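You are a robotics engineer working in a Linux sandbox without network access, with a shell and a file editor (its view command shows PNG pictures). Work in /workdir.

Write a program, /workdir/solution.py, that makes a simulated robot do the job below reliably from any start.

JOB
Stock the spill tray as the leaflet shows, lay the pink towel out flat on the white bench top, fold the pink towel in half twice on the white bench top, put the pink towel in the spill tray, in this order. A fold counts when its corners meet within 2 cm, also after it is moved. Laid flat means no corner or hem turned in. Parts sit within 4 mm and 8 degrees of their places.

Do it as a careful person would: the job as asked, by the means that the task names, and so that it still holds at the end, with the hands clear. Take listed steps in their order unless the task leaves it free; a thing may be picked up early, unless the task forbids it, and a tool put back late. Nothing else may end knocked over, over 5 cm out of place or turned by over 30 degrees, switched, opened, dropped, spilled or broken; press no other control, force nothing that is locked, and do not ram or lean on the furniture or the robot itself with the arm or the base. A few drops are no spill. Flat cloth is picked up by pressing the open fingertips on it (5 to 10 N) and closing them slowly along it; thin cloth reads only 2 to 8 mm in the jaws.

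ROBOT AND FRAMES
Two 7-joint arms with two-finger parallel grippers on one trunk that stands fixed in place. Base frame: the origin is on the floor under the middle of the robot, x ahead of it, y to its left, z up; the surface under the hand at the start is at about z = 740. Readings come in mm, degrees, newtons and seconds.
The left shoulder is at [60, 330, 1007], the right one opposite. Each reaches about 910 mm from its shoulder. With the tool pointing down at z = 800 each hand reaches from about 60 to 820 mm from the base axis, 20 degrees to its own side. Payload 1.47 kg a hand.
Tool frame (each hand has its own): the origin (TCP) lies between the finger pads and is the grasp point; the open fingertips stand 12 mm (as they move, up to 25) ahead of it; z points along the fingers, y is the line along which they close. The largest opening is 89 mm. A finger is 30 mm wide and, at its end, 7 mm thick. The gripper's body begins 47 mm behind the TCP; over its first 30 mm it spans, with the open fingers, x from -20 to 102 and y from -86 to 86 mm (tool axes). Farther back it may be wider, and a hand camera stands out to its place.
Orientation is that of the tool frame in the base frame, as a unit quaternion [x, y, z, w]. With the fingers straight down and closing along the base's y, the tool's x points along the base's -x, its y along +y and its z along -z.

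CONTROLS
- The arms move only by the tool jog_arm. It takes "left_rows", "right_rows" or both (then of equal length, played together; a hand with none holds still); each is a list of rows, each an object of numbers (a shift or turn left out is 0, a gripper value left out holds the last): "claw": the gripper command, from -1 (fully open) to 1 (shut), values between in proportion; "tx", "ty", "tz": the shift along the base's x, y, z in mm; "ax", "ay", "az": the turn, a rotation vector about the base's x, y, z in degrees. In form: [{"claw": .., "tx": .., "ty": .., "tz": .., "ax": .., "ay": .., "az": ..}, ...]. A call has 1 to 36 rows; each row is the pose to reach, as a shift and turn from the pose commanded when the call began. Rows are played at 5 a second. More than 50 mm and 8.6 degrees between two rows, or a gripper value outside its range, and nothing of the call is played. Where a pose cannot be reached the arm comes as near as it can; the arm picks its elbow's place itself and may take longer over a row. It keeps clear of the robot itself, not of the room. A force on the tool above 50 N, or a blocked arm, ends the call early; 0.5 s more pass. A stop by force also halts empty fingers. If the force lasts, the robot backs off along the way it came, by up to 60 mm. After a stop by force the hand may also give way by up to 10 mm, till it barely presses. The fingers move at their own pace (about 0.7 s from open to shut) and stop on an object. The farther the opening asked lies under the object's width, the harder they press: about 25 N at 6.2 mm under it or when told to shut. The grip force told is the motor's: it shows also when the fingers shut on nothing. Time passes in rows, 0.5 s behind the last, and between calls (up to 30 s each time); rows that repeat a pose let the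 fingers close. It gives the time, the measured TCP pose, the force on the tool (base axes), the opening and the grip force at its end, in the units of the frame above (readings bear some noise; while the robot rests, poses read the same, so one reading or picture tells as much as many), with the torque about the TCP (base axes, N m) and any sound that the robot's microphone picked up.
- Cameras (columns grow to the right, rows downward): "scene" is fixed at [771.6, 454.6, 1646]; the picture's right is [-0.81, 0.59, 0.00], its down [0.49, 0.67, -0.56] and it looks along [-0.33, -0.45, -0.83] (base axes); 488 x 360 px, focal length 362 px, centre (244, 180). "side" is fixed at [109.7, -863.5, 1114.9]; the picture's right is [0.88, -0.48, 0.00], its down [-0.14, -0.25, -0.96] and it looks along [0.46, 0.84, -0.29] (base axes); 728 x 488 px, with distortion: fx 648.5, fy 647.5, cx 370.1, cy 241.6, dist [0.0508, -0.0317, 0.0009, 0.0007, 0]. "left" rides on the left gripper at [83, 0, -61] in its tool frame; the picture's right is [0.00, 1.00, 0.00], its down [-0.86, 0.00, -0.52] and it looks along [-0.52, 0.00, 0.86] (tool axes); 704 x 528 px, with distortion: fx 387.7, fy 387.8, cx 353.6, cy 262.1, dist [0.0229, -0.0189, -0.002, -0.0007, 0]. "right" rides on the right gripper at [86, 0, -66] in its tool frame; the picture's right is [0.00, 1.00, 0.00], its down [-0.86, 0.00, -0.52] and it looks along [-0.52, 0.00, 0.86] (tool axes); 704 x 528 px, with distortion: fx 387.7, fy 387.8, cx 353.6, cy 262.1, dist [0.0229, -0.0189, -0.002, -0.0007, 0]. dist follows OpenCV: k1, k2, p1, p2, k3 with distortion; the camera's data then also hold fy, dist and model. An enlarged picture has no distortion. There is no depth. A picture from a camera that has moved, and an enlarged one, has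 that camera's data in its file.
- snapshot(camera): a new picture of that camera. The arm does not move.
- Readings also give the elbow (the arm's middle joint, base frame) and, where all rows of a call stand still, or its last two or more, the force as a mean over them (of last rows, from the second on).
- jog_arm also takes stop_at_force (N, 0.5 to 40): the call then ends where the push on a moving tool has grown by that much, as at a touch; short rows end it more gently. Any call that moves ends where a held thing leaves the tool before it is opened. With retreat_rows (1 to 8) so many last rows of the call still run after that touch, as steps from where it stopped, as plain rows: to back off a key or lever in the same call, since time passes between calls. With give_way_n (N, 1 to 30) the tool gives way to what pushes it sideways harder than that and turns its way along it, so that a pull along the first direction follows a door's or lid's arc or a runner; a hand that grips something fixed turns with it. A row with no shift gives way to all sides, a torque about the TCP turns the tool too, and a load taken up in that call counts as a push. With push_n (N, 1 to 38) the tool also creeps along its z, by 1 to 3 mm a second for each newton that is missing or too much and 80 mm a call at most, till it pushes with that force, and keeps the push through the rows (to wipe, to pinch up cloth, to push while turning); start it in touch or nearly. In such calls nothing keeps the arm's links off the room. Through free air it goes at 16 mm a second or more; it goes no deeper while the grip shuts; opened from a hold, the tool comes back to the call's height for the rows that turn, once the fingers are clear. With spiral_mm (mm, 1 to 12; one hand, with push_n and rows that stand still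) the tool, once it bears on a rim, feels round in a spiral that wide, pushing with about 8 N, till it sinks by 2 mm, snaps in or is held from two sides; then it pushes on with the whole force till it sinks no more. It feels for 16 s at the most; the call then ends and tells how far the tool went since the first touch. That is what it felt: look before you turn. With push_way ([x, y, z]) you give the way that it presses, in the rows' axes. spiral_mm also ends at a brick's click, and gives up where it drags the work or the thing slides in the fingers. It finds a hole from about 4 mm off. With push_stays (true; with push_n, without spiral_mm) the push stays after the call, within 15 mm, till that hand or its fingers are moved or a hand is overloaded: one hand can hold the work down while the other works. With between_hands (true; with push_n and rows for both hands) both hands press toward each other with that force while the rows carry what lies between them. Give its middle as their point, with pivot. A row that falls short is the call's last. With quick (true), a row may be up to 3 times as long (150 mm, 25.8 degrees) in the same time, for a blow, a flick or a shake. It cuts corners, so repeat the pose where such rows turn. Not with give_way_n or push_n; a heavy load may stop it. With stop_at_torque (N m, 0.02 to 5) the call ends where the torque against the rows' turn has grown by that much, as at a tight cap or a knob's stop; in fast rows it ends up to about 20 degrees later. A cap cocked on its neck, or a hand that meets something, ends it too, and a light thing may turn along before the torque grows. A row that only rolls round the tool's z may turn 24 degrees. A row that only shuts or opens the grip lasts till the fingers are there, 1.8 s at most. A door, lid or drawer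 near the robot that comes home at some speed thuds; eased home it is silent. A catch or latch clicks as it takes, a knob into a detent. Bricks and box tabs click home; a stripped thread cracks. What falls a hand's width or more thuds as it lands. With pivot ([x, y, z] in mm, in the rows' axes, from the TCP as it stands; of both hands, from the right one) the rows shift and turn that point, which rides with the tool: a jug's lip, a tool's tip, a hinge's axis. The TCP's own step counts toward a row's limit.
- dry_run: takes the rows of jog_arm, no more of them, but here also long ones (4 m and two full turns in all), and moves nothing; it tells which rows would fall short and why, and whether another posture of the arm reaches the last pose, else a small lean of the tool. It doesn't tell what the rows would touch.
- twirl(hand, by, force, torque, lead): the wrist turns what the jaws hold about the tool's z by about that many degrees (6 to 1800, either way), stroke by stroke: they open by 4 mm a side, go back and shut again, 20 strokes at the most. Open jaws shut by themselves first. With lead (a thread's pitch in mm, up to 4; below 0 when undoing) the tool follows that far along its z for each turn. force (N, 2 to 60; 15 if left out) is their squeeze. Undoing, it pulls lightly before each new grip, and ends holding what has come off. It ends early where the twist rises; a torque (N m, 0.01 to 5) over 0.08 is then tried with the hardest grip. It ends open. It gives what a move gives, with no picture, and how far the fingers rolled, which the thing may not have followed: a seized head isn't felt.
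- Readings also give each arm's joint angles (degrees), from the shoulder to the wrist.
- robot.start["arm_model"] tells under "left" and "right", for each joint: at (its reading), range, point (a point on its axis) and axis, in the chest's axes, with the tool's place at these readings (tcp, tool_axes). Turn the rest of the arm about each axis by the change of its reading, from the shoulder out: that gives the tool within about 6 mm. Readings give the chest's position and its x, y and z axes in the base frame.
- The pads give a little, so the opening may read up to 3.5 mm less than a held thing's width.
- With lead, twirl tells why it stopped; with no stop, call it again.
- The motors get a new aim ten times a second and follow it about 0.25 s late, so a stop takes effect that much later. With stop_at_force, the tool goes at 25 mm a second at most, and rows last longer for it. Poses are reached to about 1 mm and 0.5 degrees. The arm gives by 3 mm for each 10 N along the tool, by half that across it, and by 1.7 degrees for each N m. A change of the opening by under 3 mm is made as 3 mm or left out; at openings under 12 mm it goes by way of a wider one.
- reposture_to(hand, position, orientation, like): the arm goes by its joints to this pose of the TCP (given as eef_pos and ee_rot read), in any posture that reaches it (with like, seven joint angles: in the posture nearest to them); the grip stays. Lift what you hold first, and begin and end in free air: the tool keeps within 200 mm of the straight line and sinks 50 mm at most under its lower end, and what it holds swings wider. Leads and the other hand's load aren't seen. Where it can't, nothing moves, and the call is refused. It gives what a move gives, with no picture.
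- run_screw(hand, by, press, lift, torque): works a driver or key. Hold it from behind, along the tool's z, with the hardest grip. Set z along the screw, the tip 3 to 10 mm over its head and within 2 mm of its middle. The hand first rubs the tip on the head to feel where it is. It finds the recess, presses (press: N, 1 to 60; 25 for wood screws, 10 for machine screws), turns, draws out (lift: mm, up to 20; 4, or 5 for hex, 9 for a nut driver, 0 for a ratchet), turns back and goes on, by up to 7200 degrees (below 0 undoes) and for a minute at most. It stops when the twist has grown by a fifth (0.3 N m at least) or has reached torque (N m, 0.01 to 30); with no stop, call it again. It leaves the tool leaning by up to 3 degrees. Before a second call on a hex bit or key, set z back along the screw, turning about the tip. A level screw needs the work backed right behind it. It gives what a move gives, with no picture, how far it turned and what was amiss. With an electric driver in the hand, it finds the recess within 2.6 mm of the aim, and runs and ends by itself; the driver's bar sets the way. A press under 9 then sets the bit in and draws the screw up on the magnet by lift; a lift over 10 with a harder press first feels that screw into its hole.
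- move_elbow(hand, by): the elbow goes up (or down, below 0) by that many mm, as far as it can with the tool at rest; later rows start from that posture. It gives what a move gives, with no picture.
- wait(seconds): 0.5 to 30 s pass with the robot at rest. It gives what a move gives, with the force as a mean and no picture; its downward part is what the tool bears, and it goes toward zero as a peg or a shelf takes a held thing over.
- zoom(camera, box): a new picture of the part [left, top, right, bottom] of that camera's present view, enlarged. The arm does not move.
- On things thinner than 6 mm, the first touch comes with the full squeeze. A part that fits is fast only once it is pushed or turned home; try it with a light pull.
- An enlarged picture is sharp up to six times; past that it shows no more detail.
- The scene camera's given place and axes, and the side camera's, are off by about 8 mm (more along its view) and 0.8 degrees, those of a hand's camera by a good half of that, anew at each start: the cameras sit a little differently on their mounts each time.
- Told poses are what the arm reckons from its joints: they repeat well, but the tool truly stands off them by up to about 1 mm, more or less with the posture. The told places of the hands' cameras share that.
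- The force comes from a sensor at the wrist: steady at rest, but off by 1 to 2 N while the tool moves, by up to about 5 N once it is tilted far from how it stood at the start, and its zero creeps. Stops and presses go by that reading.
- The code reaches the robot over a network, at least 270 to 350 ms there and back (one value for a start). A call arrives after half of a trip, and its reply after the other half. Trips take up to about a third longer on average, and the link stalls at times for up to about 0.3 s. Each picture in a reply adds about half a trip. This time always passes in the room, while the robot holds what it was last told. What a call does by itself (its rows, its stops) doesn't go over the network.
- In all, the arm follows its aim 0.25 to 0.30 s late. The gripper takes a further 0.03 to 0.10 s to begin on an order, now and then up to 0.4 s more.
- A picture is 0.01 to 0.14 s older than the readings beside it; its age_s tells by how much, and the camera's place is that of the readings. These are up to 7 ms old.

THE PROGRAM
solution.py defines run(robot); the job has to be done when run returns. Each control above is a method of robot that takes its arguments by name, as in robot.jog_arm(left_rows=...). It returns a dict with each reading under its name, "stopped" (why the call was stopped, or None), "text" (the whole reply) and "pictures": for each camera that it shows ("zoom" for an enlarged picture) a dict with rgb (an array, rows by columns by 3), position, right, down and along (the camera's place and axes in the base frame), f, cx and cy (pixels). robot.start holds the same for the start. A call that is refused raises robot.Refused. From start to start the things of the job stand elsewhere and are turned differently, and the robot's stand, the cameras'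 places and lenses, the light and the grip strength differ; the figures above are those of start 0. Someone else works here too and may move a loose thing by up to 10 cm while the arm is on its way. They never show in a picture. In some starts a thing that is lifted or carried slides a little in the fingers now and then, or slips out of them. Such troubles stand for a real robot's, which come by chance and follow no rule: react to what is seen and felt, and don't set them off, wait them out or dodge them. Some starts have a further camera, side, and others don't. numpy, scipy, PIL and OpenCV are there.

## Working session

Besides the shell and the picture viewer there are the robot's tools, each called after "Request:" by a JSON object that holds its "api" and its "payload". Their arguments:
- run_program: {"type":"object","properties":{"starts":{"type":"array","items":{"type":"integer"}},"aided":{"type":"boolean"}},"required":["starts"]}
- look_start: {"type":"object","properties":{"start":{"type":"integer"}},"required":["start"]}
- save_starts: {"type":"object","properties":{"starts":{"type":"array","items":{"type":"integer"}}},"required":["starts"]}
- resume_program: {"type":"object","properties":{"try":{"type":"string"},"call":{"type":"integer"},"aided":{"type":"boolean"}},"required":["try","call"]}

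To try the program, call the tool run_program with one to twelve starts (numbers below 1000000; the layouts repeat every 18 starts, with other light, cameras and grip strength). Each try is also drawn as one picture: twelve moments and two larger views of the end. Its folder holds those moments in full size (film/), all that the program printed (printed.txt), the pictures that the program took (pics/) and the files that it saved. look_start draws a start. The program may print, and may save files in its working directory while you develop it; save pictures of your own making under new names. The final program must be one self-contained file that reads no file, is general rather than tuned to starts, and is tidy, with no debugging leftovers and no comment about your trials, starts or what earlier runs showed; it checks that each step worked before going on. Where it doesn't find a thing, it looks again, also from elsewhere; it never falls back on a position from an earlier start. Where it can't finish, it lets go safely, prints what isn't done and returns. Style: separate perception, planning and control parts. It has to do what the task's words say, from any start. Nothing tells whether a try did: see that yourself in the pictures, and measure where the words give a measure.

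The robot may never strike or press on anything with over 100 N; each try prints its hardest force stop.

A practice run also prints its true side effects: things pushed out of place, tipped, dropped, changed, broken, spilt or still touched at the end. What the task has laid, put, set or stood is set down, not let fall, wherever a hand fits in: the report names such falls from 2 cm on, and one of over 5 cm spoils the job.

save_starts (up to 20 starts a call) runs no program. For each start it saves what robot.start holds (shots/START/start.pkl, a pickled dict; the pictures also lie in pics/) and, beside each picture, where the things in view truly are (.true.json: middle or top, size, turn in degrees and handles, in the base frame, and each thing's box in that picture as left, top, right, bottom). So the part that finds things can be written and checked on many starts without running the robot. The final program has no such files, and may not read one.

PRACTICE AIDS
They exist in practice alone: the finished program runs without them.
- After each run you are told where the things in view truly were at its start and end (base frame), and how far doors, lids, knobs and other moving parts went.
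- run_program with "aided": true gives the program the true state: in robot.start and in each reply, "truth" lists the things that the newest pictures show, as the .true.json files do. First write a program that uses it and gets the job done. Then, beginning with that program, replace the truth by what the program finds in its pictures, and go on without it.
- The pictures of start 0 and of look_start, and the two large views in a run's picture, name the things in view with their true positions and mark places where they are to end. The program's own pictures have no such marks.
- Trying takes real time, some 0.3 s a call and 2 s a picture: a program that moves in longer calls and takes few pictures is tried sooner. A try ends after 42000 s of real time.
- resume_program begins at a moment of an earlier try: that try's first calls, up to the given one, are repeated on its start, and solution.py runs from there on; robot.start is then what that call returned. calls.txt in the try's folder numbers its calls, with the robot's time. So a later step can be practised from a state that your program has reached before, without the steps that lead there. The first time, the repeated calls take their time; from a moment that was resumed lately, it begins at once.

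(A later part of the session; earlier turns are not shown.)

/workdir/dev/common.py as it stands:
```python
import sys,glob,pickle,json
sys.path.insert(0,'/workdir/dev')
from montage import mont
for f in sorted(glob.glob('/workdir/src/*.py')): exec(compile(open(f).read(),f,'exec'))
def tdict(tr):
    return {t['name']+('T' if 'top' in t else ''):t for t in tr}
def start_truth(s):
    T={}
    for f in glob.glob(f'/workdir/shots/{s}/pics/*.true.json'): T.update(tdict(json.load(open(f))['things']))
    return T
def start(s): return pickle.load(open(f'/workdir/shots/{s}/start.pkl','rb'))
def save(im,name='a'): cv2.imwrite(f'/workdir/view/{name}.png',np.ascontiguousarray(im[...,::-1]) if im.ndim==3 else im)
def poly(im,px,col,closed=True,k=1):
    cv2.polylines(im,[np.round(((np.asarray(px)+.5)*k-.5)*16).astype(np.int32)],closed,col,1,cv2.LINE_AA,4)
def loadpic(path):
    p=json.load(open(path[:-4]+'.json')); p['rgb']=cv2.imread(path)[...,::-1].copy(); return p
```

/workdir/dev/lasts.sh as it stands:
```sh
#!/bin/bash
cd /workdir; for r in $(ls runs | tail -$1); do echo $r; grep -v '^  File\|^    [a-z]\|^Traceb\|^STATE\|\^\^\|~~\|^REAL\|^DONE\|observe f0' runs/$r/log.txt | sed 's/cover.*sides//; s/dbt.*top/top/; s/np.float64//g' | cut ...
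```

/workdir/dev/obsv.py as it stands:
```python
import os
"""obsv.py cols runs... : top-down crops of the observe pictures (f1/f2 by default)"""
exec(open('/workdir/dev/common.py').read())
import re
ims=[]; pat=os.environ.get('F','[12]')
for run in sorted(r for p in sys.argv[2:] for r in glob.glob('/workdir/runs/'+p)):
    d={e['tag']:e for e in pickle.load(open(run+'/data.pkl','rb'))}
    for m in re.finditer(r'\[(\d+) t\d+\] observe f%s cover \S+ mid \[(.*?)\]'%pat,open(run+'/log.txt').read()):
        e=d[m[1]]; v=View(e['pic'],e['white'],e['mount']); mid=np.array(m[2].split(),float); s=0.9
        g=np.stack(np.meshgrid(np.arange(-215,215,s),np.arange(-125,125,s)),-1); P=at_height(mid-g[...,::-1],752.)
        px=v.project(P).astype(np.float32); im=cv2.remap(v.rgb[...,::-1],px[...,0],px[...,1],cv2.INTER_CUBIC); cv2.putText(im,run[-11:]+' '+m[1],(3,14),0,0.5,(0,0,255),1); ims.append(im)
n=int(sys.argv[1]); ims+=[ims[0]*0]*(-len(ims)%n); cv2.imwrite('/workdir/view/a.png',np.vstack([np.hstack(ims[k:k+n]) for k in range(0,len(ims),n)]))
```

Request:
{"api": "resume_program", "payload": {"try": "048_start10", "call": 335, "aided": true}}

```text
start 10: the program ran to its end; ended at 825 s after 27 calls; force stops 0; side effects: none; picture: runs/094_start10/film.png
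truly, at the start (base frame, mm): spill tray middle [552.0, -402.0, 756.0], turned 26.0 degrees; disinfectant bottle middle [763.0, 202.0, 796.0], turned -31.0 degrees; absorbent shaker middle [660.0, 171.0, 785.0], turned 12.0 degrees; glove pack middle [433.0, 369.0, 782.0], turned -27.0 degrees; waste bag roll middle [824.0, 286.0, 787.0], turned -118.0 degrees; wipe pack middle [688.0, 39.0, 777.0], turned -21.0 degrees; pink towel middle [449.0, -66.0, 760.0], its own corners [[476.0, -41.0, 743.0], [507.0, -177.0, 743.0], [361.0, -170.0, 743.0], [433.0, -14.0, 794.0]], 32% lying open; white bench top top [678.0, -130.0, 740.0], turned -90.0 degrees; spill tray top [566.0, -433.0, 744.0], turned 26.0 degrees
truly, at the end (base frame, mm): spill tray middle [552.0, -402.0, 756.0], turned 26.0 degrees; disinfectant bottle middle [423.0, -354.0, 800.0], turned -64.0 degrees; absorbent shaker middle [472.0, -332.0, 789.0], turned -24.0 degrees; glove pack middle [517.0, -309.0, 786.0], turned -154.0 degrees; waste bag roll middle [554.0, -291.0, 791.0], turned -152.0 degrees; wipe pack middle [596.0, -272.0, 781.0], turned -65.0 degrees; pink towel middle [452.0, 197.0, 746.0], its own corners [[356.0, 370.0, 743.0], [421.0, -1.0, 743.0], [416.0, 7.0, 753.0], [356.0, 372.0, 749.0]], 52% lying open; white bench top top [678.0, -130.0, 740.0], turned -90.0 degrees; spill tray top [566.0, -433.0, 744.0], turned 26.0 degrees
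```

```bash
cd /workdir && dev/lasts.sh 2; python dev/obsv.py 3 091_* 093_* 094_*
```

```text
093_start10
  [9] press {'l': (0.0, (768.5), (6.03)), 'r': (6.0, (768.4), (5.9))}
  [12] take FAILED {'left': '3@48', 'right': '2@45'} {'left': array([404., 288., 876.]), 'right': array([403., -23., 874.])}
<run_path>.Mishap
094_start10
  [10] take {'left': '3@51', 'right': '2@49'} {'l': 3.6, 'r': 6.4}
  [12 t791] stretch ('span', 297, 'side', -1.0)
  [16 t800] lower_edge (1, [-14, -32], 6, 'seen-true', [[-1, -2], [-23, -4]])
  [19 t803] lower_edge (2, [11, 2], 9, 'seen-true', [[-1, 0], [-3, -1]])
  [22] smooth [3.6, 6.0] {'l':[[-45,21,-25],[-48,28,-26]],'r':[[-26,-37,-12],[-36,-44,-23]]}
  [27 t823] observe f1  [372 138 375 137] mis [7 4 5] top 756  REL [[5, 8], [0, 2]]
```

View /workdir/view/a.png

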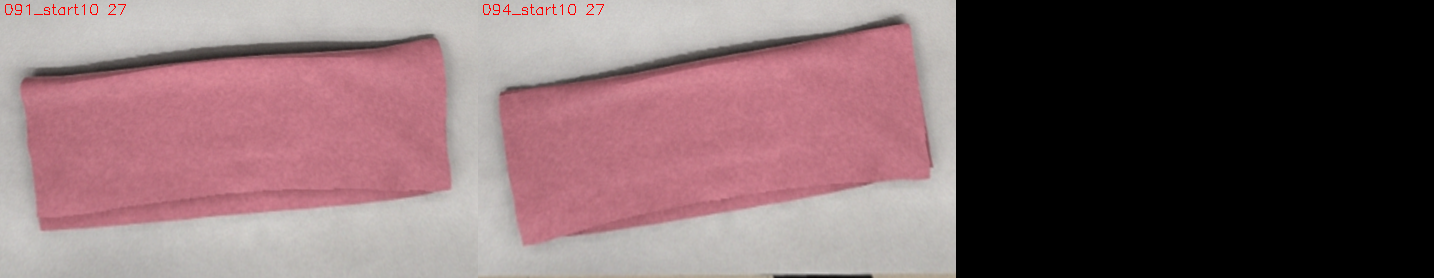

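```bash
cd /workdir && wc -l src/*.py && cat src/i_cloth_plan.py
```

```text
   234 src/a_geometry.py
   139 src/b_things.py
   225 src/c_percept.py
   224 src/d_percept2.py
   144 src/e_cloth.py
   337 src/h_plan.py
   485 src/i_cloth_plan.py
   158 src/m_control.py
   141 src/p_bench.py
   198 src/q_stock.py
   359 src/r_towel.py
    30 src/z_run.py
  2674 total


# ======================================================================================
# Planning: room for handling the towel
# ======================================================================================

HANG_Z = 1160.0
LAY_Z = 772.0
SHUT = 10.0
ARMS_APART, WRISTS_APART = 85.0, 180.0


@dataclass(frozen=True)
class Pinch:
    """How cloth is taken: from which opening, with what push, on how many layers, the least it then reads,
    and how far inside a tip."""
    opening: float
    push: float
    layers: int
    least: float
    inset: float = 0.0

    @property
    def z(self):
        return BENCH_Z + fingertip_lead(0) + 0.55 * self.layers * TOWEL_LAYER

    def after(self, misses):
        """The wider and firmer pinch that is tried after so many misses."""
        return replace(self, opening=self.opening + 8 * (misses % 4), push=min(self.push + 1.5 * (misses % 4), 10.0))


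def is_steady(hand, pose):
    """Near the shoulder, fingers that lean away from it bring two pairs of joints in line, and the arm may swing."""
    outward = (pose.pos - SHOULDER[hand])[:2]
    return norm(outward) > 520 or pose.lean @ unit(outward) < 3


def pinch_poses(hand, xy, way, pinch, lean=0.0):
    """The poses at xy that close across this way and lean along it, the one that winds the wrist less first."""
    middle = middle_yaw(hand, xy)
    yaws = sorted((wound(hand, xy, bearing(way) + turn) for turn in (0, 180)), key=lambda yaw: abs(yaw - middle))
    poses = [Pose(at_height(xy, pinch.z), yaw, lean * way) for yaw in yaws]
    return [pose for pose in poses if can_take(hand, pose) and is_steady(hand, pose)]


def hovering(pose):
    """Where a hand checks the towel's place before it comes down to this pose."""
    return pose.shifted(at_height(-1.5 * pose.lean, LOOK_BACK))


def leaning_out(hand, pose):
    """The pose, its fingers leant so that the wrist is neither out of reach nor right over the shoulder."""
    outward, distance = unit((pose.pos - SHOULDER[hand])[:2]), norm((pose.pos - SHOULDER[hand])[:2])
    pose = replace(pose, lean=pose.lean - max(210.0 - distance, 0.0) / 4.3 * outward)
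    leant = (replace(pose, lean=pose.lean + angle * outward) for angle in np.arange(0.0, 31.0, 3.0))
    return next((option for option in leant if in_reach(hand, option.shifted(10 * outward))), pose)


class Room:
    """The space that the towel and the hands have on the bench."""

    def __init__(self, world):
        self.world = world
        self.obstacles = Obstacles(world.solids(towel=False))

    def is_bare(self, xy):
        """Whether this is a spot of the bench top itself."""
        return xy[0] > self.world.front_x + 8 and self.world.levels_at(xy) != [] and outside_by(
            rectangle(TRAY_SIZE), self.world.tray.to_local(xy))[0] > 0

    def fits(self, paths, opening, gap=8.0):
        """Whether the hands can go these ways in step, clear of the things on the bench and of each other."""
        if not all(can_take(hand, pose) for hand, path in paths.items() for pose in path):
            return False
        points = hand_points(opening)
        for poses in zip(*paths.values()):
            if self.obstacles.gap([pose.to_base(points) for pose in poses]) < gap:
                return False
            grippers = [pose.to_base(points[points[:, 2] > -90]) for pose in poses]
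            wrists = [pose.to_base([0, 0, -WRIST_BEHIND_TCP])[:2] for pose in poses]
            arms = [np.linspace(SHOULDER[hand][:2], wrist, 20) for hand, wrist in zip(paths, wrists)]
            if len(poses) == 2 and (least_distance(*grippers) < 14 or norm(wrists[0] - wrists[1]) < WRISTS_APART
                                    or least_distance(*arms) < ARMS_APART):
                return False
        return True

    def fits_pinch(self, poses, pinch):
        return (self.fits({hand: [pose] for hand, pose in poses.items()}, pinch.opening)
                and self.fits({hand: [hovering(pose)] for hand, pose in poses.items()}, FULL_OPENING))

    @property
    def hanging_spot(self):
        """Where the right hand holds the towel up: well over the bench, and left of the tray."""
        return np.array([min(self.world.front_x + 190, 470.0),
                         max(tray_solid(self.world.tray)[:, 1].max() + 60, -30.0)])


def least_distance(first, second):
    return cKDTree(first).query(second)[0].min()


# ======================================================================================
# Planning: spreading the towel
# ======================================================================================

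# The first takes all that lies at a tip; the second takes only the top layer of a folded towel.
TIP_PINCH = Pinch(44.0, 7.0, 1, 2.2, 18.0)
TOP_PINCH = Pinch(36.0, 6.0, 2, 2.2, 50.0)
TAUT_SHORTFALL = 48.0
FOLDING_X, FOLDING_Y, FARTHEST_X = 632.0, 215.0, 675.0
LEAST_PROMISE = 0.33


@dataclass(frozen=True)
class Line:
    """Two hands side by side: their middle, the bearing from the right one to the left one, and their distance."""
    middle: np.ndarray
    way: float
    span: float

    def spot(self, hand):
        return self.middle + at_height(SIDE[hand] * self.span / 2 * heading(self.way), 0.0)

    def splay(self, hand):
        """How a hand leans to keep the wrists apart."""
        return -SIDE[hand] * max(WRISTS_APART + 25 - self.span, 0.0) / 8.4 * heading(self.way)

    def toward(self, other, share):
        return Line(*(a + share * (b - a) for a, b in
                      ((self.middle, other.middle), (self.way, other.way), (self.span, other.span))))


@dataclass(frozen=True)
class Hold:
    """The towel held by two tips. side is 1 where its body lies to the left of the line, else -1; the yaws,
    counted from the line's bearing, point each hand along its corner's diagonal."""
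    pinches: dict
    line: Line
    side: float
    yaws: dict

    def paths(self, lines):
        return {hand: [leaning_out(hand, Pose(line.spot(hand), line.way + self.yaws[hand], line.splay(hand)))
                       for line in lines] for hand in HANDS}

    def outward(self, hand):
        """The way that a hand's corner points when the towel is laid down."""
        return unit([self.side, SIDE[hand]])

    def lifting(self, room):
        """The lines from the pinches up to where the towel hangs free."""
        span = float(np.clip(self.line.span - 14, 150.0, 316.0))
        low = Line(self.line.middle + 70 * UP, self.line.way, span)
        high = Line(low.middle + 170 * UP, low.way, max(span, 190.0))
        return [low] + [high.toward(hanging(room, high.span), share) for share in np.linspace(0, 1, 7)]


def hanging(room, span):
    return Line(at_height(room.hanging_spot + [0, span / 2], HANG_Z), 90.0, span)


def body_side(cloth, left, right):
    """1 if the towel lies to the left of the line from the right spot to the left one, else -1."""
    return 1.0 if (cloth.middle - right) @ across(left - right) > 0 else -1.0


def holds_on(room, cloth, tips, pinch):
    """The ways in which the hands can take these tips, one each, and hang the towel up."""
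    spots = {hand: tip.xy + pinch.inset * tip.inward for hand, tip in tips.items()}
    between = spots["left"] - spots["right"]
    line = Line(at_height((spots["left"] + spots["right"]) / 2, pinch.z), 90 + wrap(bearing(between) - 90),
                norm(between))
    side = body_side(cloth, spots["left"], spots["right"])
    diagonals = {"right": 45 * side, "left": 180 - 45 * side}
    for lean in (0.0, 10.0, 18.0):
        for poses in itertools.product(*(pinch_poses(hand, spots[hand], tips[hand].inward, pinch, lean)
                                         for hand in HANDS)):
            pinches = dict(zip(HANDS, poses))
            hold = Hold(pinches, line, side, {
                hand: pose.yaw - line.way + wrap(line.way + diagonals[hand] - bearing(tips[hand].inward))
                for hand, pose in pinches.items()})
            if room.fits_pinch(pinches, pinch) and room.fits(hold.paths(hold.lifting(room)), SHUT):
                yield hold


def ranked_tips(cloth, notes):
    """The towel's tips, likeliest corner first. Each note is a spot and the doubt that it adds to a tip there."""
    tips = [replace(tip, doubt=max(tip.doubt + sum(more for spot, more in notes if norm(tip.xy - spot) < 50), -3.5))
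            for tip in cloth.tips()]
    return sorted(tips, key=lambda tip: tip.doubt)


def pair_chances(cloth, first, second):
    """How likely two tips are the ends of a long side, of a short side and of a diagonal.
    How far apart they are tells the more, the more open the towel lies."""
    distance = norm(first.xy - second.xy)
    lengths, spreads = np.array([368.0, 273.0, 452.0]), np.array([9.0, 7.0, 16.0])
    straight = np.interp(cloth.cover, [0.3, 0.6, 0.9], [0.1, 0.6, 0.9])
    densities = (straight * np.exp(-0.5 * ((distance - lengths) / spreads) ** 2) / (2.5 * spreads)
                 + (1 - straight) * 2 * distance / lengths ** 2 * (distance < lengths + spreads))
    corners = 1 / ((1 + np.exp(first.doubt)) * (1 + np.exp(second.doubt)))
    weights = corners * densities / 3
    return weights / (weights.sum() + (1 - corners) * np.interp(distance, [380, 420], [1 / 380, 1 / 3000]))


def overhang(cloth, first, second):
    """How much of the towel lies on the lesser side of the line through two tips."""
    offsets = (cloth.outline - first.xy) @ across(unit(second.xy - first.xy))
    return min(offsets.max(), -offsets.min())


def choose_hold(room, cloth, notes, pinch):
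    """The two-handed hold that promises most, or None. A side promises less if other cloth may lie across it,
    or if it cannot be laid down with a wipe over the bench's edge."""
    tips = [tip for tip in ranked_tips(cloth, notes) if room.is_bare(tip.xy + pinch.inset * tip.inward)]
    options = []
    for left, right in itertools.permutations(tips, 2):
        between = left.xy - right.xy
        if norm(between) > 95 and unit(between)[1] > -0.5:
            sides = np.array([1.0, 0.85] if body_side(cloth, left.xy, right.xy) > 0 else [0.9, 0.5])
            sides *= [1.0, 0.5 if cloth.cover > 0.985 else 1.0]
            sides *= np.interp(overhang(cloth, left, right), [30, 70], [1.0, 0.6])
            options.append((pair_chances(cloth, left, right) @ [*sides, 0.5], {"left": left, "right": right}))
    for promise, pair in sorted(options, key=lambda option: -option[0]):
        for hold in holds_on(room, cloth, pair, pinch) if promise > LEAST_PROMISE else ():
            if room.fits(hold.paths([hanging(room, 420.0)]), SHUT) and all(laying(room, hold, span) for span in (230, 340, 450)):
                return hold
    return None


def laying(room, hold, span):
    """The lines that take the hanging towel to the bench, and those that draw it out there; or None.

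    Drawn away from the robot, it is first let down before the bench's edge, which wipes its lower corners out.
    """
    length = TOWEL_SHORT if span > (TOWEL_LONG + TOWEL_SHORT) / 2 - TAUT_SHORTFALL else TOWEL_LONG
    front, y = room.world.front_x, hanging(room, span).middle[1]
    y = max(y, FOLDING_Y) if length == TOWEL_SHORT else y
    for shorter, aside in itertools.product((0, 30, 60, 90, 130), (0, 40, 80)):
        if hold.side > 0:
            end = np.clip(front + length + 28, FOLDING_X, FARTHEST_X) - shorter
            there = [(front - 40, length + 50), (front - 40, length - 75)]
            drawing = [(front + 50, length - 75), (0.45 * front + 0.55 * end, 0.46 * length), (end - 80, 45)]
        else:
            end = max(front + (70 if length == TOWEL_SHORT else 20), 325.0)
            start = min(end + length + 40, FARTHEST_X) - shorter
            there = [(start, length + 30), (start, length + 5)]
            drawing = [(start - 45, length - 25), ((start + end) / 2, 0.53 * length), (end + 80, 55)]
        drawing += [(end - 25 * hold.side, 12), (end, 0), (end - 6 * hold.side, 0)]
        there, drawing = ([Line(np.array([x, y + aside, min(LAY_Z + z, HANG_Z)]), 90.0, span) for x, z in steps]
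                          for steps in (there, drawing))
        if room.fits(hold.paths(there + drawing), TIP_PINCH.opening):
            return there, drawing
    return None


def choose_spot(room, cloth, notes, pinch):
    """A hand and its pose for taking the towel at one spot, at a tip or else anywhere; or None."""
    spots = [(tip.xy + pinch.inset * tip.inward, tip.inward) for tip in ranked_tips(cloth, notes)]
    spots += [(cloth.middle + share * (xy - cloth.middle), unit(cloth.middle - xy))
              for share in (0.7, 0.4, 0.1) for xy in cloth.outline[::25]]
    for (xy, way), hand in itertools.product(spots, HANDS):
        on_rack = TRAY_TOP - BENCH_Z if room.world.levels_at(xy)[-1:] == [TRAY_TOP] else 0.0
        for pose in pinch_poses(hand, xy, way, pinch):
            if xy[0] > room.world.front_x + 12 and room.fits_pinch({hand: pose.shifted(on_rack * UP)}, pinch):
                return hand, pose.shifted(on_rack * UP)
    return None


def trailing(room, hand, pose):
    """One hand's ways to lift the towel clear by one spot, to wipe its tail over the bench's edge,
    and to draw it out to the left."""
    (x, y), before = room.hanging_spot, room.world.front_x - 30
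    lift = [pose.pos + 100 * UP, pose.at_z(HANG_Z).pos, (x, y, HANG_Z + 70)]
    wipe = [(before, y, HANG_Z + 70), (before, y, HANG_Z - 20), (x - 70, y, HANG_Z - 20)]
    draw = [(x, y + 70, HANG_Z - 45), (x + 10, y + 230, 985), (x, y + 420, 790), (x, y + 435, LAY_Z)]
    return [[drawn_in(hand, leaning_out(hand, Pose(np.array(stop), pose.yaw))) for stop in way] for way in (lift, wipe, draw)]


# ======================================================================================
# Planning: folding the towel and putting it in the tray
# ======================================================================================

@dataclass(frozen=True)
class Spine:
    """A spot of a fold or an edge, on the surface; the way that it faces; and the yaw and the sideways lean of a
    hand that holds it there.

    A step gives the place of the lower fingertip, ahead of that spot and above the surface, then the fingers' lean
    toward the towel, and their opening.
    """
    pos: np.ndarray
    way: np.ndarray
    yaw: float
    splay: np.ndarray = field(default_factory=lambda: np.zeros(2))

    def pose(self, ahead, up, lean, opening):
        axes = turn3(at_height(lean * across(self.way), 0.0)) @ Pose(self.pos, self.yaw, self.splay).axes
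        fingertip = self.pos + at_height(ahead * self.way, up)
        to_middle = opening / 2 * axes[:, 1] * np.sign(axes[:2, 1] @ -self.way)
        return Pose.from_axes(fingertip + to_middle - fingertip_lead(opening) * axes[:, 2], axes, self.yaw)

    def poses(self, steps):
        return [self.pose(*step) for step in steps]

    def shifted(self, shift):
        return replace(self, pos=self.pos + at_height(shift, 0.0))


def stepping(spines, steps):
    return {hand: spine.poses(steps) for hand, spine in spines.items()}


def letting_go(steps):
    """The steps that follow these: the upper finger stays as a backstop, so the cloth can only fall outward."""
    ahead, up, lean, _ = steps[-1]
    return tuple((ahead + wider, up + higher, lean, SHUT + wider)
                 for wider, higher in ((8, 0), (16, 0), (24, 1), (31, 4), (36, 12)))


def peering(room, point, outward, elevation):
    """A hand and its pose for looking at a corner from outside and above, or None."""
    for distance, steeper, hand in itertools.product((250, 310), (0, 10, 20), HANDS[::1 if point[1] > -60 else -1]):
        level, up = distance * heading(elevation + steeper)
        eye, easy = point + at_height(level * outward, up), middle_yaw(hand, point)
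        pose = Pose(eye, easy + np.clip(wrap(bearing(-outward) - easy), -138, 138))
        pose = replace(pose, pos=eye - pose.axes @ CAMERA_IN_TOOL)
        if room.fits({hand: [pose]}, FULL_OPENING, gap=20.0):
            return hand, pose
    return None


# The first fold: the towel, hung by a long side, is laid out half way, and that side is brought back over it.
# The steps give the hands' distance behind the edge that lies on the bench, and their height.
LOWER_EDGE_X, LONG_SPAN, INNER_LEAD = 395.0, 305.0, 6.0
HALVING_PINCH = Pinch(44.0, 7.0, 1, 2.2, 46.0)
LAY_HALF = ((160, 78), (150, 88))
BRING_BACK = ((146, 90), (125, 96), (98, 84), (74, 60), (55, 36), (43, 18), (37, 3))


def laying_half(room, span):
    """The lines that wipe the hanging towel's lower half over the bench's edge and draw it out."""
    front, y = room.world.front_x, max(hanging(room, span).middle[1], FOLDING_Y)
    steps = [(front - 40, TOWEL_SHORT + 50), (front - 40, TOWEL_SHORT - 75), (front + 50, TOWEL_SHORT - 75)]
    steps += [(LOWER_EDGE_X + behind, z) for behind, z in LAY_HALF]
    return [Line(np.array([x, y, LAY_Z + z]), 90.0, span) for x, z in steps]


def hold_for_halving(room, cloth, pinch):
    """A hold on a long side of the flat towel that has the cameras facing outward, or None."""
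    tips = [min(cloth.tips(), key=lambda tip: norm(tip.xy - corner)) for corner in cloth.corners()]
    for left, right in sorted((tips[:2], tips[2:]), key=lambda pair: pair[1].xy[1] - pair[0].xy[1]):
        for hold in holds_on(room, cloth, {"left": left, "right": right}, pinch):
            paths = hold.paths(laying_half(room, LONG_SPAN))
            if all(heading(paths[hand][0].yaw) @ hold.outward(hand) > 0 for hand in HANDS) and room.fits(paths, SHUT):
                return hold
    return None


def long_side(tips):
    """The long side that faces the robot, from one or both of its corners."""
    hand, tip = next(iter(tips.items()))
    way = bearing(tips["left"].xy - tips["right"].xy) if len(tips) == 2 else bearing(tip.inward) + 90 + 45 * SIDE[hand]
    middle = np.mean([tip.xy - SIDE[hand] * TOWEL_LONG / 2 * heading(way) for hand, tip in tips.items()], 0)
    return Line(at_height(middle, BENCH_Z), way, TOWEL_LONG)


def bringing_back(edge, span):
    """The lines that take the held side onto the one that lies on the bench."""
    middle = edge.middle[:2] + INNER_LEAD * heading(edge.way)
    return [Line(at_height(middle + behind * heading(edge.way - 90), LAY_Z + z), edge.way, span) for behind, z in BRING_BACK]


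def lengthwise(cloth):
    """The direction of the towel's long sides that points to the left."""
    corners = cloth.corners()
    along = unit(corners[1] + corners[2] - corners[0] - corners[3])
    return along * np.sign(along[1])


@dataclass(frozen=True)
class Fold:
    """How both hands take one edge of the towel that way, onto the opposite one.

    Each hand's lane gives the side of the way from which it is measured, and how far in it lies. The hands lean apart
    by splay, so that the wrists have room. They first draw the towel back till the opposite edge lies about at
    meeting, where they both reach it. The cloth gathered in the jaws unfolds as it is let go.
    """
    way: float
    lanes: dict
    splay: float
    pinch: Pinch
    take: tuple
    meeting: float
    draw_back: tuple
    turn_over: tuple
    gathered: float
    aside: float = 0.0


FOLDS = (
    Fold(0.0, {"left": (1, 45.0), "right": (-1, 45.0)}, 0.0, Pinch(40.0, 7.0, 1, 2.2), (-3, 5, 0, 40.0), 515.0,
         ((-152, 100, 0, SHUT), (-96, 118, 0, SHUT)),
         ((-75, 96, 4, SHUT), (-54, 70, 10, SHUT), (-38, 44, 10, SHUT), (-27, 25, 12, SHUT), (-20, 12, 12, SHUT)), 25.0),
    Fold(90.0, {"left": (1, 114.0), "right": (1, 14.0)}, 10.0, Pinch(56.0, 8.0, 2, 3.5), (5, 5, 12, 56.0), 228.0,
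         ((-213, 110, -10, SHUT), (-248, 150, -10, SHUT), (-143, 168, 0, SHUT)),
         ((-110, 135, 4, SHUT), (-70, 100, 10, SHUT), (-42, 55, 10, SHUT), (-27, 27, 12, SHUT), (-20, 14, 12, SHUT)), 25.0),
)
RAISE_EDGE = (-16, 40, 8, SHUT)


def folding(room, cloth, fold):
    """Each hand's spot at the edge that is taken and at the opposite one, and how far that is drawn back; or None."""
    rough = heading(fold.way)
    if lengthwise(cloth)[1] < 0.95:
        return None
    ends = {}
    for hand, (side, inset) in fold.lanes.items():
        first, last = sorted(cloth.side_facing(side * across(rough))[:2], key=lambda corner: corner @ rough)
        way = unit(last - first)
        ends[hand] = [cloth.edge_near(corner - side * inset * across(way), end * way) for corner, end in ((first, -1), (last, 1))]
    way = unit(sum(goal - start for start, goal in ends.values()))
    drawn = -way * (ends["right"][1] @ rough - fold.meeting)
    starts, goals = {}, {}
    for hand, (start, goal) in ends.items():
        apart = across(way) * np.sign((start - ends[OTHER[hand]][0]) @ across(way))
        for facing in (-apart, apart)[:1 if fold.splay else 2]:
            first = Spine(at_height(start, BENCH_Z), -way, wound(hand, start, bearing(facing)), -fold.splay * apart)
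            last = replace(first, pos=at_height(goal - fold.gathered * way + fold.aside * across(way), BENCH_Z + fold.pinch.layers * TOWEL_LAYER), way=way)
            path = first.poses((fold.take, RAISE_EDGE)) + last.shifted(drawn).poses(
                fold.draw_back + fold.turn_over + letting_go(fold.turn_over))
            if hand not in starts and room.fits({hand: path}, fold.pinch.opening):
                starts[hand], goals[hand] = first, last
    return (starts, goals, drawn) if len(starts) == 2 else None


def in_step(spines, shifts):
    """The hands' spots, each shifted; across their way both are shifted alike, so as not to stretch the edge."""
    mean = np.mean(list(shifts.values()), 0)
    return {hand: spine.shifted(mean + (shifts.get(hand, mean) - mean) @ spine.way * spine.way)
            for hand, spine in spines.items()}


# The right hand takes the folded towel by its fold, as with a spatula.
SCOOP = ((15, 60, 38, 62), (15, 5.3, 38, 62), (-14, 5.3, 38, 62))
CLAMP = tuple((-14, 5.8, 38, opening) for opening in np.arange(58.0, SHUT - 1, -4))
LIFT = ((-14, 30, 30, SHUT), (-20, 95, 10, SHUT), (-40, 175, 0, SHUT), (-40, 215, 0, SHUT))
# Its hanging end is let down behind the tray and drawn in over the rim, which sweeps all its layers one way.
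LAY = ((-255, 225, 0, SHUT), (-255, 182, 0, SHUT), (-205, 165, 0, SHUT), (-165, 132, 4, SHUT), (-120, 98, 8, SHUT),
       (-70, 60, 10, SHUT), (-38, 32, 10, SHUT), (-24, 22, 10, SHUT))
STEADYING_OPENING = 50.0
FOLD_IN_WELL = 88.0
CARRY_Z = 1075.0


def steadying(spine):
    """The left hand's pose on top of the folded towel, which keeps its layers from being drawn into the right one."""
    xy = spine.pos[:2] - 105 * spine.way
    return Pose(at_height(xy, BENCH_Z + 4 * TOWEL_LAYER + fingertip_lead(STEADYING_OPENING)),
                wound("left", xy, bearing(spine.way)))


def swinging(start, goal):
    """The right hand's way across, high enough for the hanging towel to clear what stands in the tray."""
    return [drawn_in("right", replace(start.toward(goal, share).at_z(CARRY_Z), lean=np.zeros(2)))
            for share in np.linspace(0, 1, 9)]


def into_tray(room, cloth, facing):
    """Where the folded towel's fold lies and where it is to lie in the well, or None."""
    tray = room.world.tray
    corners = cloth.side_facing(facing)
    way = unit(corners[0] + corners[1] - corners[2] - corners[3])
    edge = at_height(cloth.edge_near((corners[0] + corners[1]) / 2, way), BENCH_Z)
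    options = []
    for turn, end, aside in itertools.product((90, -90), (0, 180), (0, -10)):
        start = Spine(edge, way, wound("right", edge, bearing(way) + turn))
        onward = heading(tray.yaw + end)
        xy = tray.to_base(np.add(WELL_CENTRE, [0, aside])) + FOLD_IN_WELL * onward
        goal = Spine(at_height(xy, TRAY_FLOOR), onward, wound("right", xy, bearing(onward) + turn))
        if all(room.fits({"right": [spine.pose(*step)]}, step[3], gap=1.0)
               for spine, steps in ((start, SCOOP), (goal, LAY[3:] + letting_go(LAY))) for step in steps):
            strain = sum(norm(leaning_out("right", pose).lean - pose.lean) for pose in start.poses(LIFT) + goal.poses(LAY))
            options.append((abs(goal.yaw - start.yaw) + 3 * strain - 5 * aside, start, goal))
    return min(options, key=lambda option: option[0])[1:] if options else None
```

```bash
cd /workdir && cat src/r_towel.py
```

```text
# ======================================================================================
# The job: the towel
# ======================================================================================

EMPTY_READING = 2.0
FIRM_READING = 4.2
FOUR_LAYERS_READING = 7.5
THICKEST_READING = 24.0
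TAUT_FORCE = 0.7
DIAGONAL_SPAN = 385.0
SURE = -4.0
MOST_GOES = 30


class Mishap(Exception):
    """The towel was not as expected, or was missed or lost."""


class TowelHands:
    """Looking at the towel, and taking, moving and letting go of it."""

    def __init__(self, worker):
        self.worker, self.rig, self.world = worker, worker.rig, worker.world
        self.pinched_at = {}
        self.misses = 0

    def observe(self, folds=0):
        """The whole towel, seen from above."""
        for attempt in range(8):
            if self.world.towel is None:
                self.search()
            box = cv2.boxPoints(cv2.minAreaRect(self.world.towel.astype(np.float32)))
            level = (self.world.levels_at(box.mean(0)) + [BENCH_Z])[0]
            middle = at_height(box.mean(0), level)
            hand = "left" if middle[1] > -110 else "right"
            easy = middle_yaw(hand, middle)
            yaw = easy + wrap(bearing(min(box[1] - box[0], box[2] - box[1], key=norm)) - easy, 180)
            pose = viewing(hand, middle, 430 + 25 * (attempt // 2), yaw + 30 * (attempt // 3), slant=24)
            cloth = spot_cloth(self.worker.look_from_above(hand, pose), 2 ** folds * TOWEL_LAYER, level)
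            self.world.towel = cloth and hull_of(cloth.outline)
            if cloth and cloth.is_whole and (norm(cloth.middle - middle[:2]) < 70 or attempt > 1):
                return cloth
        raise Trouble("the towel could not be seen as a whole")

    def search(self):
        for hand in HANDS:
            cloths = [cloth for cloth in map(spot_cloth, self.worker.sweep(hand)) if cloth and cloth.cover > 0.12]
            if cloths:
                self.world.towel = hull_of(max(cloths, key=lambda cloth: cloth.cover).outline)
                return
        raise Trouble("the towel was not found")

    def holding(self):
        return [hand for hand in HANDS if EMPTY_READING < self.rig.opening(hand) < THICKEST_READING]

    def approach(self, poses):
        """Bring these hands over their poses, open; the other one stays out of the way."""
        for hand in HANDS:
            if hand not in poses:
                self.worker.park(hand)
        for hand, pose in poses.items():
            self.worker.swing_over(hand, pose.shifted(-6 * (len(poses) - 1) * pose.lean), elbow_out=True)
        if self.rig.follow({hand: [hovering(pose)] for hand, pose in poses.items()},
                           openings=dict.fromkeys(poses, FULL_OPENING)):
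            raise Mishap

    def check_place(self, cloth, poses, layers):
        """How far from where it was seen each hand finds the towel, from just over its pose."""
        self.approach(poses)
        shifts = {}
        for hand, pose in poses.items():
            near = spot_cloth(self.rig.look(hand), layers * TOWEL_LAYER)
            shifts[hand] = near and near.shift_from(cloth, pose.pos[:2])
            if shifts[hand] is None:
                raise Mishap
        return shifts

    def take(self, cloth, poses, pinch):
        """Pinch the towel, if it still lies as it was seen."""
        shifts = self.check_place(cloth, poses, pinch.layers)
        self.pinch({hand: pose.shifted(shifts[hand]) for hand, pose in poses.items()}, pinch)

    def take_edge(self, cloth, spines, fold):
        """Pinch an edge for folding, if it still lies as it was seen. Returns the spots as they were found."""
        def poses():
            return {hand: spine.pose(*fold.take) for hand, spine in spines.items()}

        spines = in_step(spines, self.check_place(cloth, poses(), fold.pinch.layers))
        self.pinch(poses(), fold.pinch)
        return spines

    def pinch(self, poses, pinch):
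        """Press the open fingertips on the cloth and close them slowly along it."""
        openings = [pinch.opening] * 10 + list(np.arange(pinch.opening - 4, 11.9, -4)) + [0.0] * 4
        self.rig.follow({hand: [pose.shifted(-(20 + 2 * pinch.layers) * pose.axes[:, 2])] for hand, pose in poses.items()},
                        speed=150, openings=dict.fromkeys(poses, pinch.opening))
        overloaded = self.rig.press(poses, openings, pinch.push)
        self.rig.grip(dict.fromkeys(poses, FULL_OPENING if overloaded else 0.0))
        if not all(pinch.least < self.rig.opening(hand) < THICKEST_READING for hand in poses):
            self.misses += 1
            self.release(poses, FULL_OPENING if overloaded else pinch.opening)
            raise Mishap
        self.pinched_at, self.misses = poses, 0

    def scoop(self, cloth, spine):
        """Slide a finger of the right hand under the folded towel's fold, and shut on all its layers."""
        spine = spine.shifted(self.check_place(cloth, {"right": spine.pose(*SCOOP[0])}, 4)["right"])
        self.pinched_at = {}
        self.rig.move("right", spine.pose(*SCOOP[0]), opening=SCOOP[0][3])
        self.worker.swing_over("left", steadying(spine), elbow_out=True)
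        self.rig.move("left", steadying(spine).shifted(100 * UP), steadying(spine).shifted(10 * UP),
                      opening=STEADYING_OPENING, speed=150)
        self.rig.hold_down("left", 8.0)
        self.rig.move("right", *spine.poses(SCOOP[1:]), speed=40)
        self.rig.play({"right": spine.poses(CLAMP + CLAMP[-1:])}, [step[3] for step in CLAMP[:-1]] + [0.0, 0.0], repeat=2)
        self.worker.park("left")
        if not FOUR_LAYERS_READING < self.rig.opening("right") < THICKEST_READING:
            self.rig.move("right", *spine.poses(SCOOP[::-1]), opening=SCOOP[0][3], speed=40)
            self.leave(["right"])
            raise Mishap
        return spine

    def follow_edge(self, cloth, spines, expected, layers):
        """How far the towel's edge has been drawn along at each hand's spot of it, since it was seen."""
        shifts = {}
        for hand, spine in spines.items():
            edge = cloth.edge_near(spine.pos[:2], spine.way)
            now = spot_cloth(self.rig.look(hand), layers * TOWEL_LAYER)
            if now:
                rough = now.edge_near(edge + expected, spine.way) - edge
                fine = now.shift_from(replace(cloth, outline=cloth.outline + rough), edge + rough + 35 * spine.way, 30)
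                if fine is not None:
                    shifts[hand] = rough + fine
        if not shifts:
            raise Mishap
        return shifts

    def lower_edge(self, expected):
        """The towel's edge that lies about there on the bench, and how many of its corners the hands see bare."""
        tips = {}
        for hand in HANDS:
            cloth = spot_cloth(self.rig.look(hand))
            for tip in cloth.tips() if cloth else ():
                if tip.doubt < 1.0 and norm(tip.xy - expected.spot(hand)[:2]) < 80:
                    tips[hand] = tip
        if not tips:
            raise Mishap
        return long_side(tips), len(tips)

    def let_go(self, spines, steps):
        """Open the fingers that have laid the towel down by these steps."""
        steps = letting_go(steps)
        self.rig.play({hand: [leaning_out(hand, pose) for pose in spine.poses(steps)] for hand, spine in spines.items()},
                      [step[3] for step in steps], repeat=2)
        self.leave(spines)

    def carry(self, paths, speed=120.0):
        if self.rig.follow(paths, speed) or not set(paths) <= set(self.holding()):
            raise Mishap

    def release(self, hands, opening):
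        """Open the fingers slowly, and lift them off the towel."""
        self.rig.open_slowly(hands, opening)
        self.leave(hands)

    def smooth_down(self, hands, drifts=None):
        """Let go with the fingertips lightly on the cloth, so that they smooth out the pleat of the pinch."""
        self.rig.press(hands, [0.0] * 3 + list(np.linspace(14.0, 62.0, 10)), 2.5, drifts)
        self.leave(hands)

    def leave(self, hands):
        poses = {hand: self.rig.pose(hand) for hand in hands}
        self.rig.follow({hand: [drawn_in(hand, pose.shifted(shift)) for shift in (40 * UP, at_height(-2 * pose.lean, 110))]
                         for hand, pose in poses.items()}, speed=100)

    def stretch(self, room, hold, span):
        """Draw the hands apart till the hanging towel is taut between them. Returns their distance."""
        def pull():
            return (self.rig.force("right")[1] - self.rig.force("left")[1]) / 2

        slack = pull()
        while pull() - slack < TAUT_FORCE and span < 440:
            span += 9.0
            self.carry(hold.paths([hanging(room, span)] * 3))
        return span - max(pull() - slack - 1.0, 0.0) / 0.35

    def hang_up(self, room, cloth, hold, pinch):
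        """Hang the towel taut between the hands. Returns their distance."""
        self.take(cloth, hold.pinches, pinch)
        lines = hold.lifting(room)
        self.carry(hold.paths(lines), 150)
        self.pinched_at = {}
        return self.stretch(room, hold, lines[-1].span)

    def put_back(self, hands):
        """Take what these hands still hold back to where they pinched it."""
        self.rig.follow({hand: [self.pinched_at[hand].shifted(z * UP) for z in (40, 4)] for hand in hands}, 120)
        self.smooth_down(hands)

    def trail(self, room, hand):
        """Hang the towel from one hand and draw it out on the bench; the other hand lets go."""
        self.rig.grip({OTHER[hand]: FULL_OPENING})
        self.worker.park(OTHER[hand])
        lift, wipe, draw = trailing(room, hand, self.rig.pose(hand))
        self.world.towel = hull_of([pose.pos[:2] + aside for pose in draw for aside in ([-60, 0], [60, 0])])
        for path, least in ((lift, EMPTY_READING), (wipe, FIRM_READING), (draw, EMPTY_READING)):
            if self.rig.opening(hand) > least:
                self.rig.move(hand, *path, speed=130)
        self.release([hand], TIP_PINCH.opening)


class Folder:
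    """Takes the towel through its steps, going back to spreading it whenever its shape is not as it should be."""

    def __init__(self, worker):
        self.worker, self.rig, self.world = worker, worker.rig, worker.world
        self.hands = TowelHands(worker)
        self.folds = None
        self.fold_faces = None
        self.notes = []
        self.poor_passes = 0

    def finish(self):
        for _ in range(MOST_GOES):
            cloth = self.hands.observe(self.folds or 0)
            if self.folds:
                self.notes = [(corner, SURE) for corner in self.loose_corners(cloth)]
            if self.folds is None or not cloth.has_folds(self.folds):
                self.folds = 0 if cloth.has_folds(0) else None
            if self.folds == 2:
                self.world.tray = self.worker.find_tray()
                if outside_by(self.world.well, cloth.outline).max() < 6:
                    return
            room = Room(self.world)
            try:
                step = {0: self.fold_once, 1: self.fold, 2: self.put_in_tray}.get(self.folds)
                if step is None or not step(room, cloth):
                    self.spread(room, cloth)
            except (Mishap, self.rig.robot.Refused):
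                self.recover(room)
        raise Trouble("the towel would not lie as it should")

    def loose_corners(self, cloth):
        """Where the folded towel's own corners lie on each other."""
        return cloth.side_facing(-self.fold_faces)[self.folds - 1:2]

    def steps_left(self):
        steps = ["lay the towel out flat", "fold it in half", "fold it in half again", "put it in the tray"]
        return steps[0 if self.folds is None else self.folds + 1:]

    def recover(self, room):
        """Let go of the towel: where it was taken, if it has not come far from there, or else drawn out."""
        holding = self.hands.holding()
        for hand in set(HANDS) - set(holding):
            self.rig.grip({hand: FULL_OPENING})
            self.worker.park(hand)
        if holding and all(hand in self.hands.pinched_at and self.rig.pose(hand).pos[2] < 920 for hand in holding):
            self.hands.put_back(holding)
        elif holding:
            self.trail(room, holding[0])

    def spread(self, room, cloth):
        """Make one move toward a flat towel. Trailed by a corner, it shows the opposite one; hung by those two,
        it lies as two triangles; and hung by one side, it can be laid flat."""
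        pinch = (TOP_PINCH if cloth.is_doubled else TIP_PINCH).after(self.hands.misses)
        hold = choose_hold(room, cloth, self.notes, pinch) if self.poor_passes < 4 and cloth.cover > 0.29 else None
        if hold is None:
            self.shake_out(room, cloth, pinch)
        else:
            self.poor_passes += 1.0 if cloth.cover < 0.85 else 0.5
            self.draw_out(room, cloth, hold, pinch)

    def draw_out(self, room, cloth, hold, pinch):
        """Hang the towel taut between two tips and draw it out on the bench."""
        self.notes = self.notes + [(pose.pos[:2], 1.0) for pose in hold.pinches.values()]
        span = self.hands.hang_up(room, cloth, hold, pinch)
        diagonal = span > DIAGONAL_SPAN
        if diagonal:
            hold = replace(hold, side=-1.0)
        plan = laying(room, hold, span)
        if plan is None:
            raise Mishap
        there, drawing = plan
        self.hands.carry(hold.paths(there), 100)
        self.world.towel = hull_of([line.spot(hand)[:2] for line in (drawing[0], drawing[-1]) for hand in HANDS])
        self.hands.carry(hold.paths(drawing))
        self.notes = [(self.rig.pose(hand).pos[:2], SURE if diagonal else 1.2) for hand in HANDS]
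        self.rig.follow({hand: [self.rig.pose(hand).at_z(LAY_Z - 3)] for hand in HANDS}, speed=60)
        self.hands.smooth_down(HANDS, {hand: 0.4 * hold.outward(hand) for hand in HANDS})

    def shake_out(self, room, cloth, pinch):
        """Hang the towel from one spot of its top layer and trail it along the bench."""
        choice = choose_spot(room, cloth, self.notes, pinch)
        if choice is None:
            raise Trouble("no hand can get at the towel")
        hand, pose = choice
        self.notes = self.notes + [(pose.pos[:2], 3.0)]
        self.hands.approach({hand: pose})
        self.hands.pinch({hand: pose}, pinch)
        self.trail(room, hand)

    def trail(self, room, hand):
        self.hands.trail(room, hand)
        self.notes, self.poor_passes = [], 0

    def fold_once(self, room, cloth):
        """Take one long side of the flat towel onto the other. False if it does not lie where that can be done."""
        pinch = HALVING_PINCH.after(self.hands.misses)
        hold = hold_for_halving(room, cloth, pinch)
        if hold is None or cloth.outline[:, 0].min() < self.world.front_x + 10:
            return False
        span = self.hands.hang_up(room, cloth, hold, pinch)
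        lines = laying_half(room, span)
        y = lines[0].middle[1]
        self.world.towel = rectangle((TOWEL_SHORT / 2, TOWEL_LONG), (LOWER_EDGE_X + TOWEL_SHORT / 4, y))
        self.hands.carry(hold.paths(lines), 100)
        edge, _ = self.hands.lower_edge(Line(np.array([LOWER_EDGE_X, y, BENCH_Z]), 90.0, TOWEL_LONG))
        self.hands.carry(hold.paths(bringing_back(edge, span)[:1]), 70)
        edge, corners = self.hands.lower_edge(edge)
        if corners < 2:
            raise Mishap
        self.hands.carry(hold.paths(bringing_back(edge, span)[1:]), 70)
        self.hands.smooth_down(HANDS, {hand: 0.4 * hold.outward(hand) for hand in HANDS})
        self.folds, self.fold_faces, self.notes = 1, heading(0.0), []
        return True

    def fold(self, room, cloth):
        """Take one edge of the towel onto the opposite one. False if it does not lie where that can be done."""
        fold = FOLDS[self.folds]
        plan = folding(room, cloth, fold)
        if plan is None:
            return False
        starts, goals, drawn = plan
        starts = self.hands.take_edge(cloth, starts, fold)
        self.hands.carry({hand: [starts[hand].pose(*RAISE_EDGE)] + goals[hand].shifted(drawn).poses(fold.draw_back)
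                          for hand in HANDS}, 70)
        goals = in_step(goals, self.hands.follow_edge(cloth, goals, drawn, fold.pinch.layers))
        self.hands.carry(stepping(goals, fold.turn_over), 70)
        self.hands.let_go(goals, fold.turn_over)
        self.worker.park("left")
        self.folds, self.fold_faces, self.notes = self.folds + 1, -goals["left"].way, []
        self.world.towel = hull_of(np.vstack([rectangle((90, 90), goal.pos[:2] - 60 * goal.way) for goal in goals.values()]))
        return True

    def put_in_tray(self, room, cloth):
        """Lift the folded towel by its fold and lay it in the tray's well. False if it does not lie for that."""
        plan = into_tray(room, cloth, self.fold_faces)
        if plan is None:
            return False
        start, goal = self.hands.scoop(cloth, plan[0]), plan[1]
        up, down = ([leaning_out("right", pose) for pose in poses] for poses in (start.poses(LIFT), goal.poses(LAY)))
        self.hands.carry({"right": up + swinging(up[-1], down[0]) + down[:2]}, 100)
        self.world.towel = self.world.well
        self.hands.carry({"right": down[2:]}, 70)
        self.hands.let_go({"right": goal}, LAY)
        self.fold_faces = goal.way
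        return True
```

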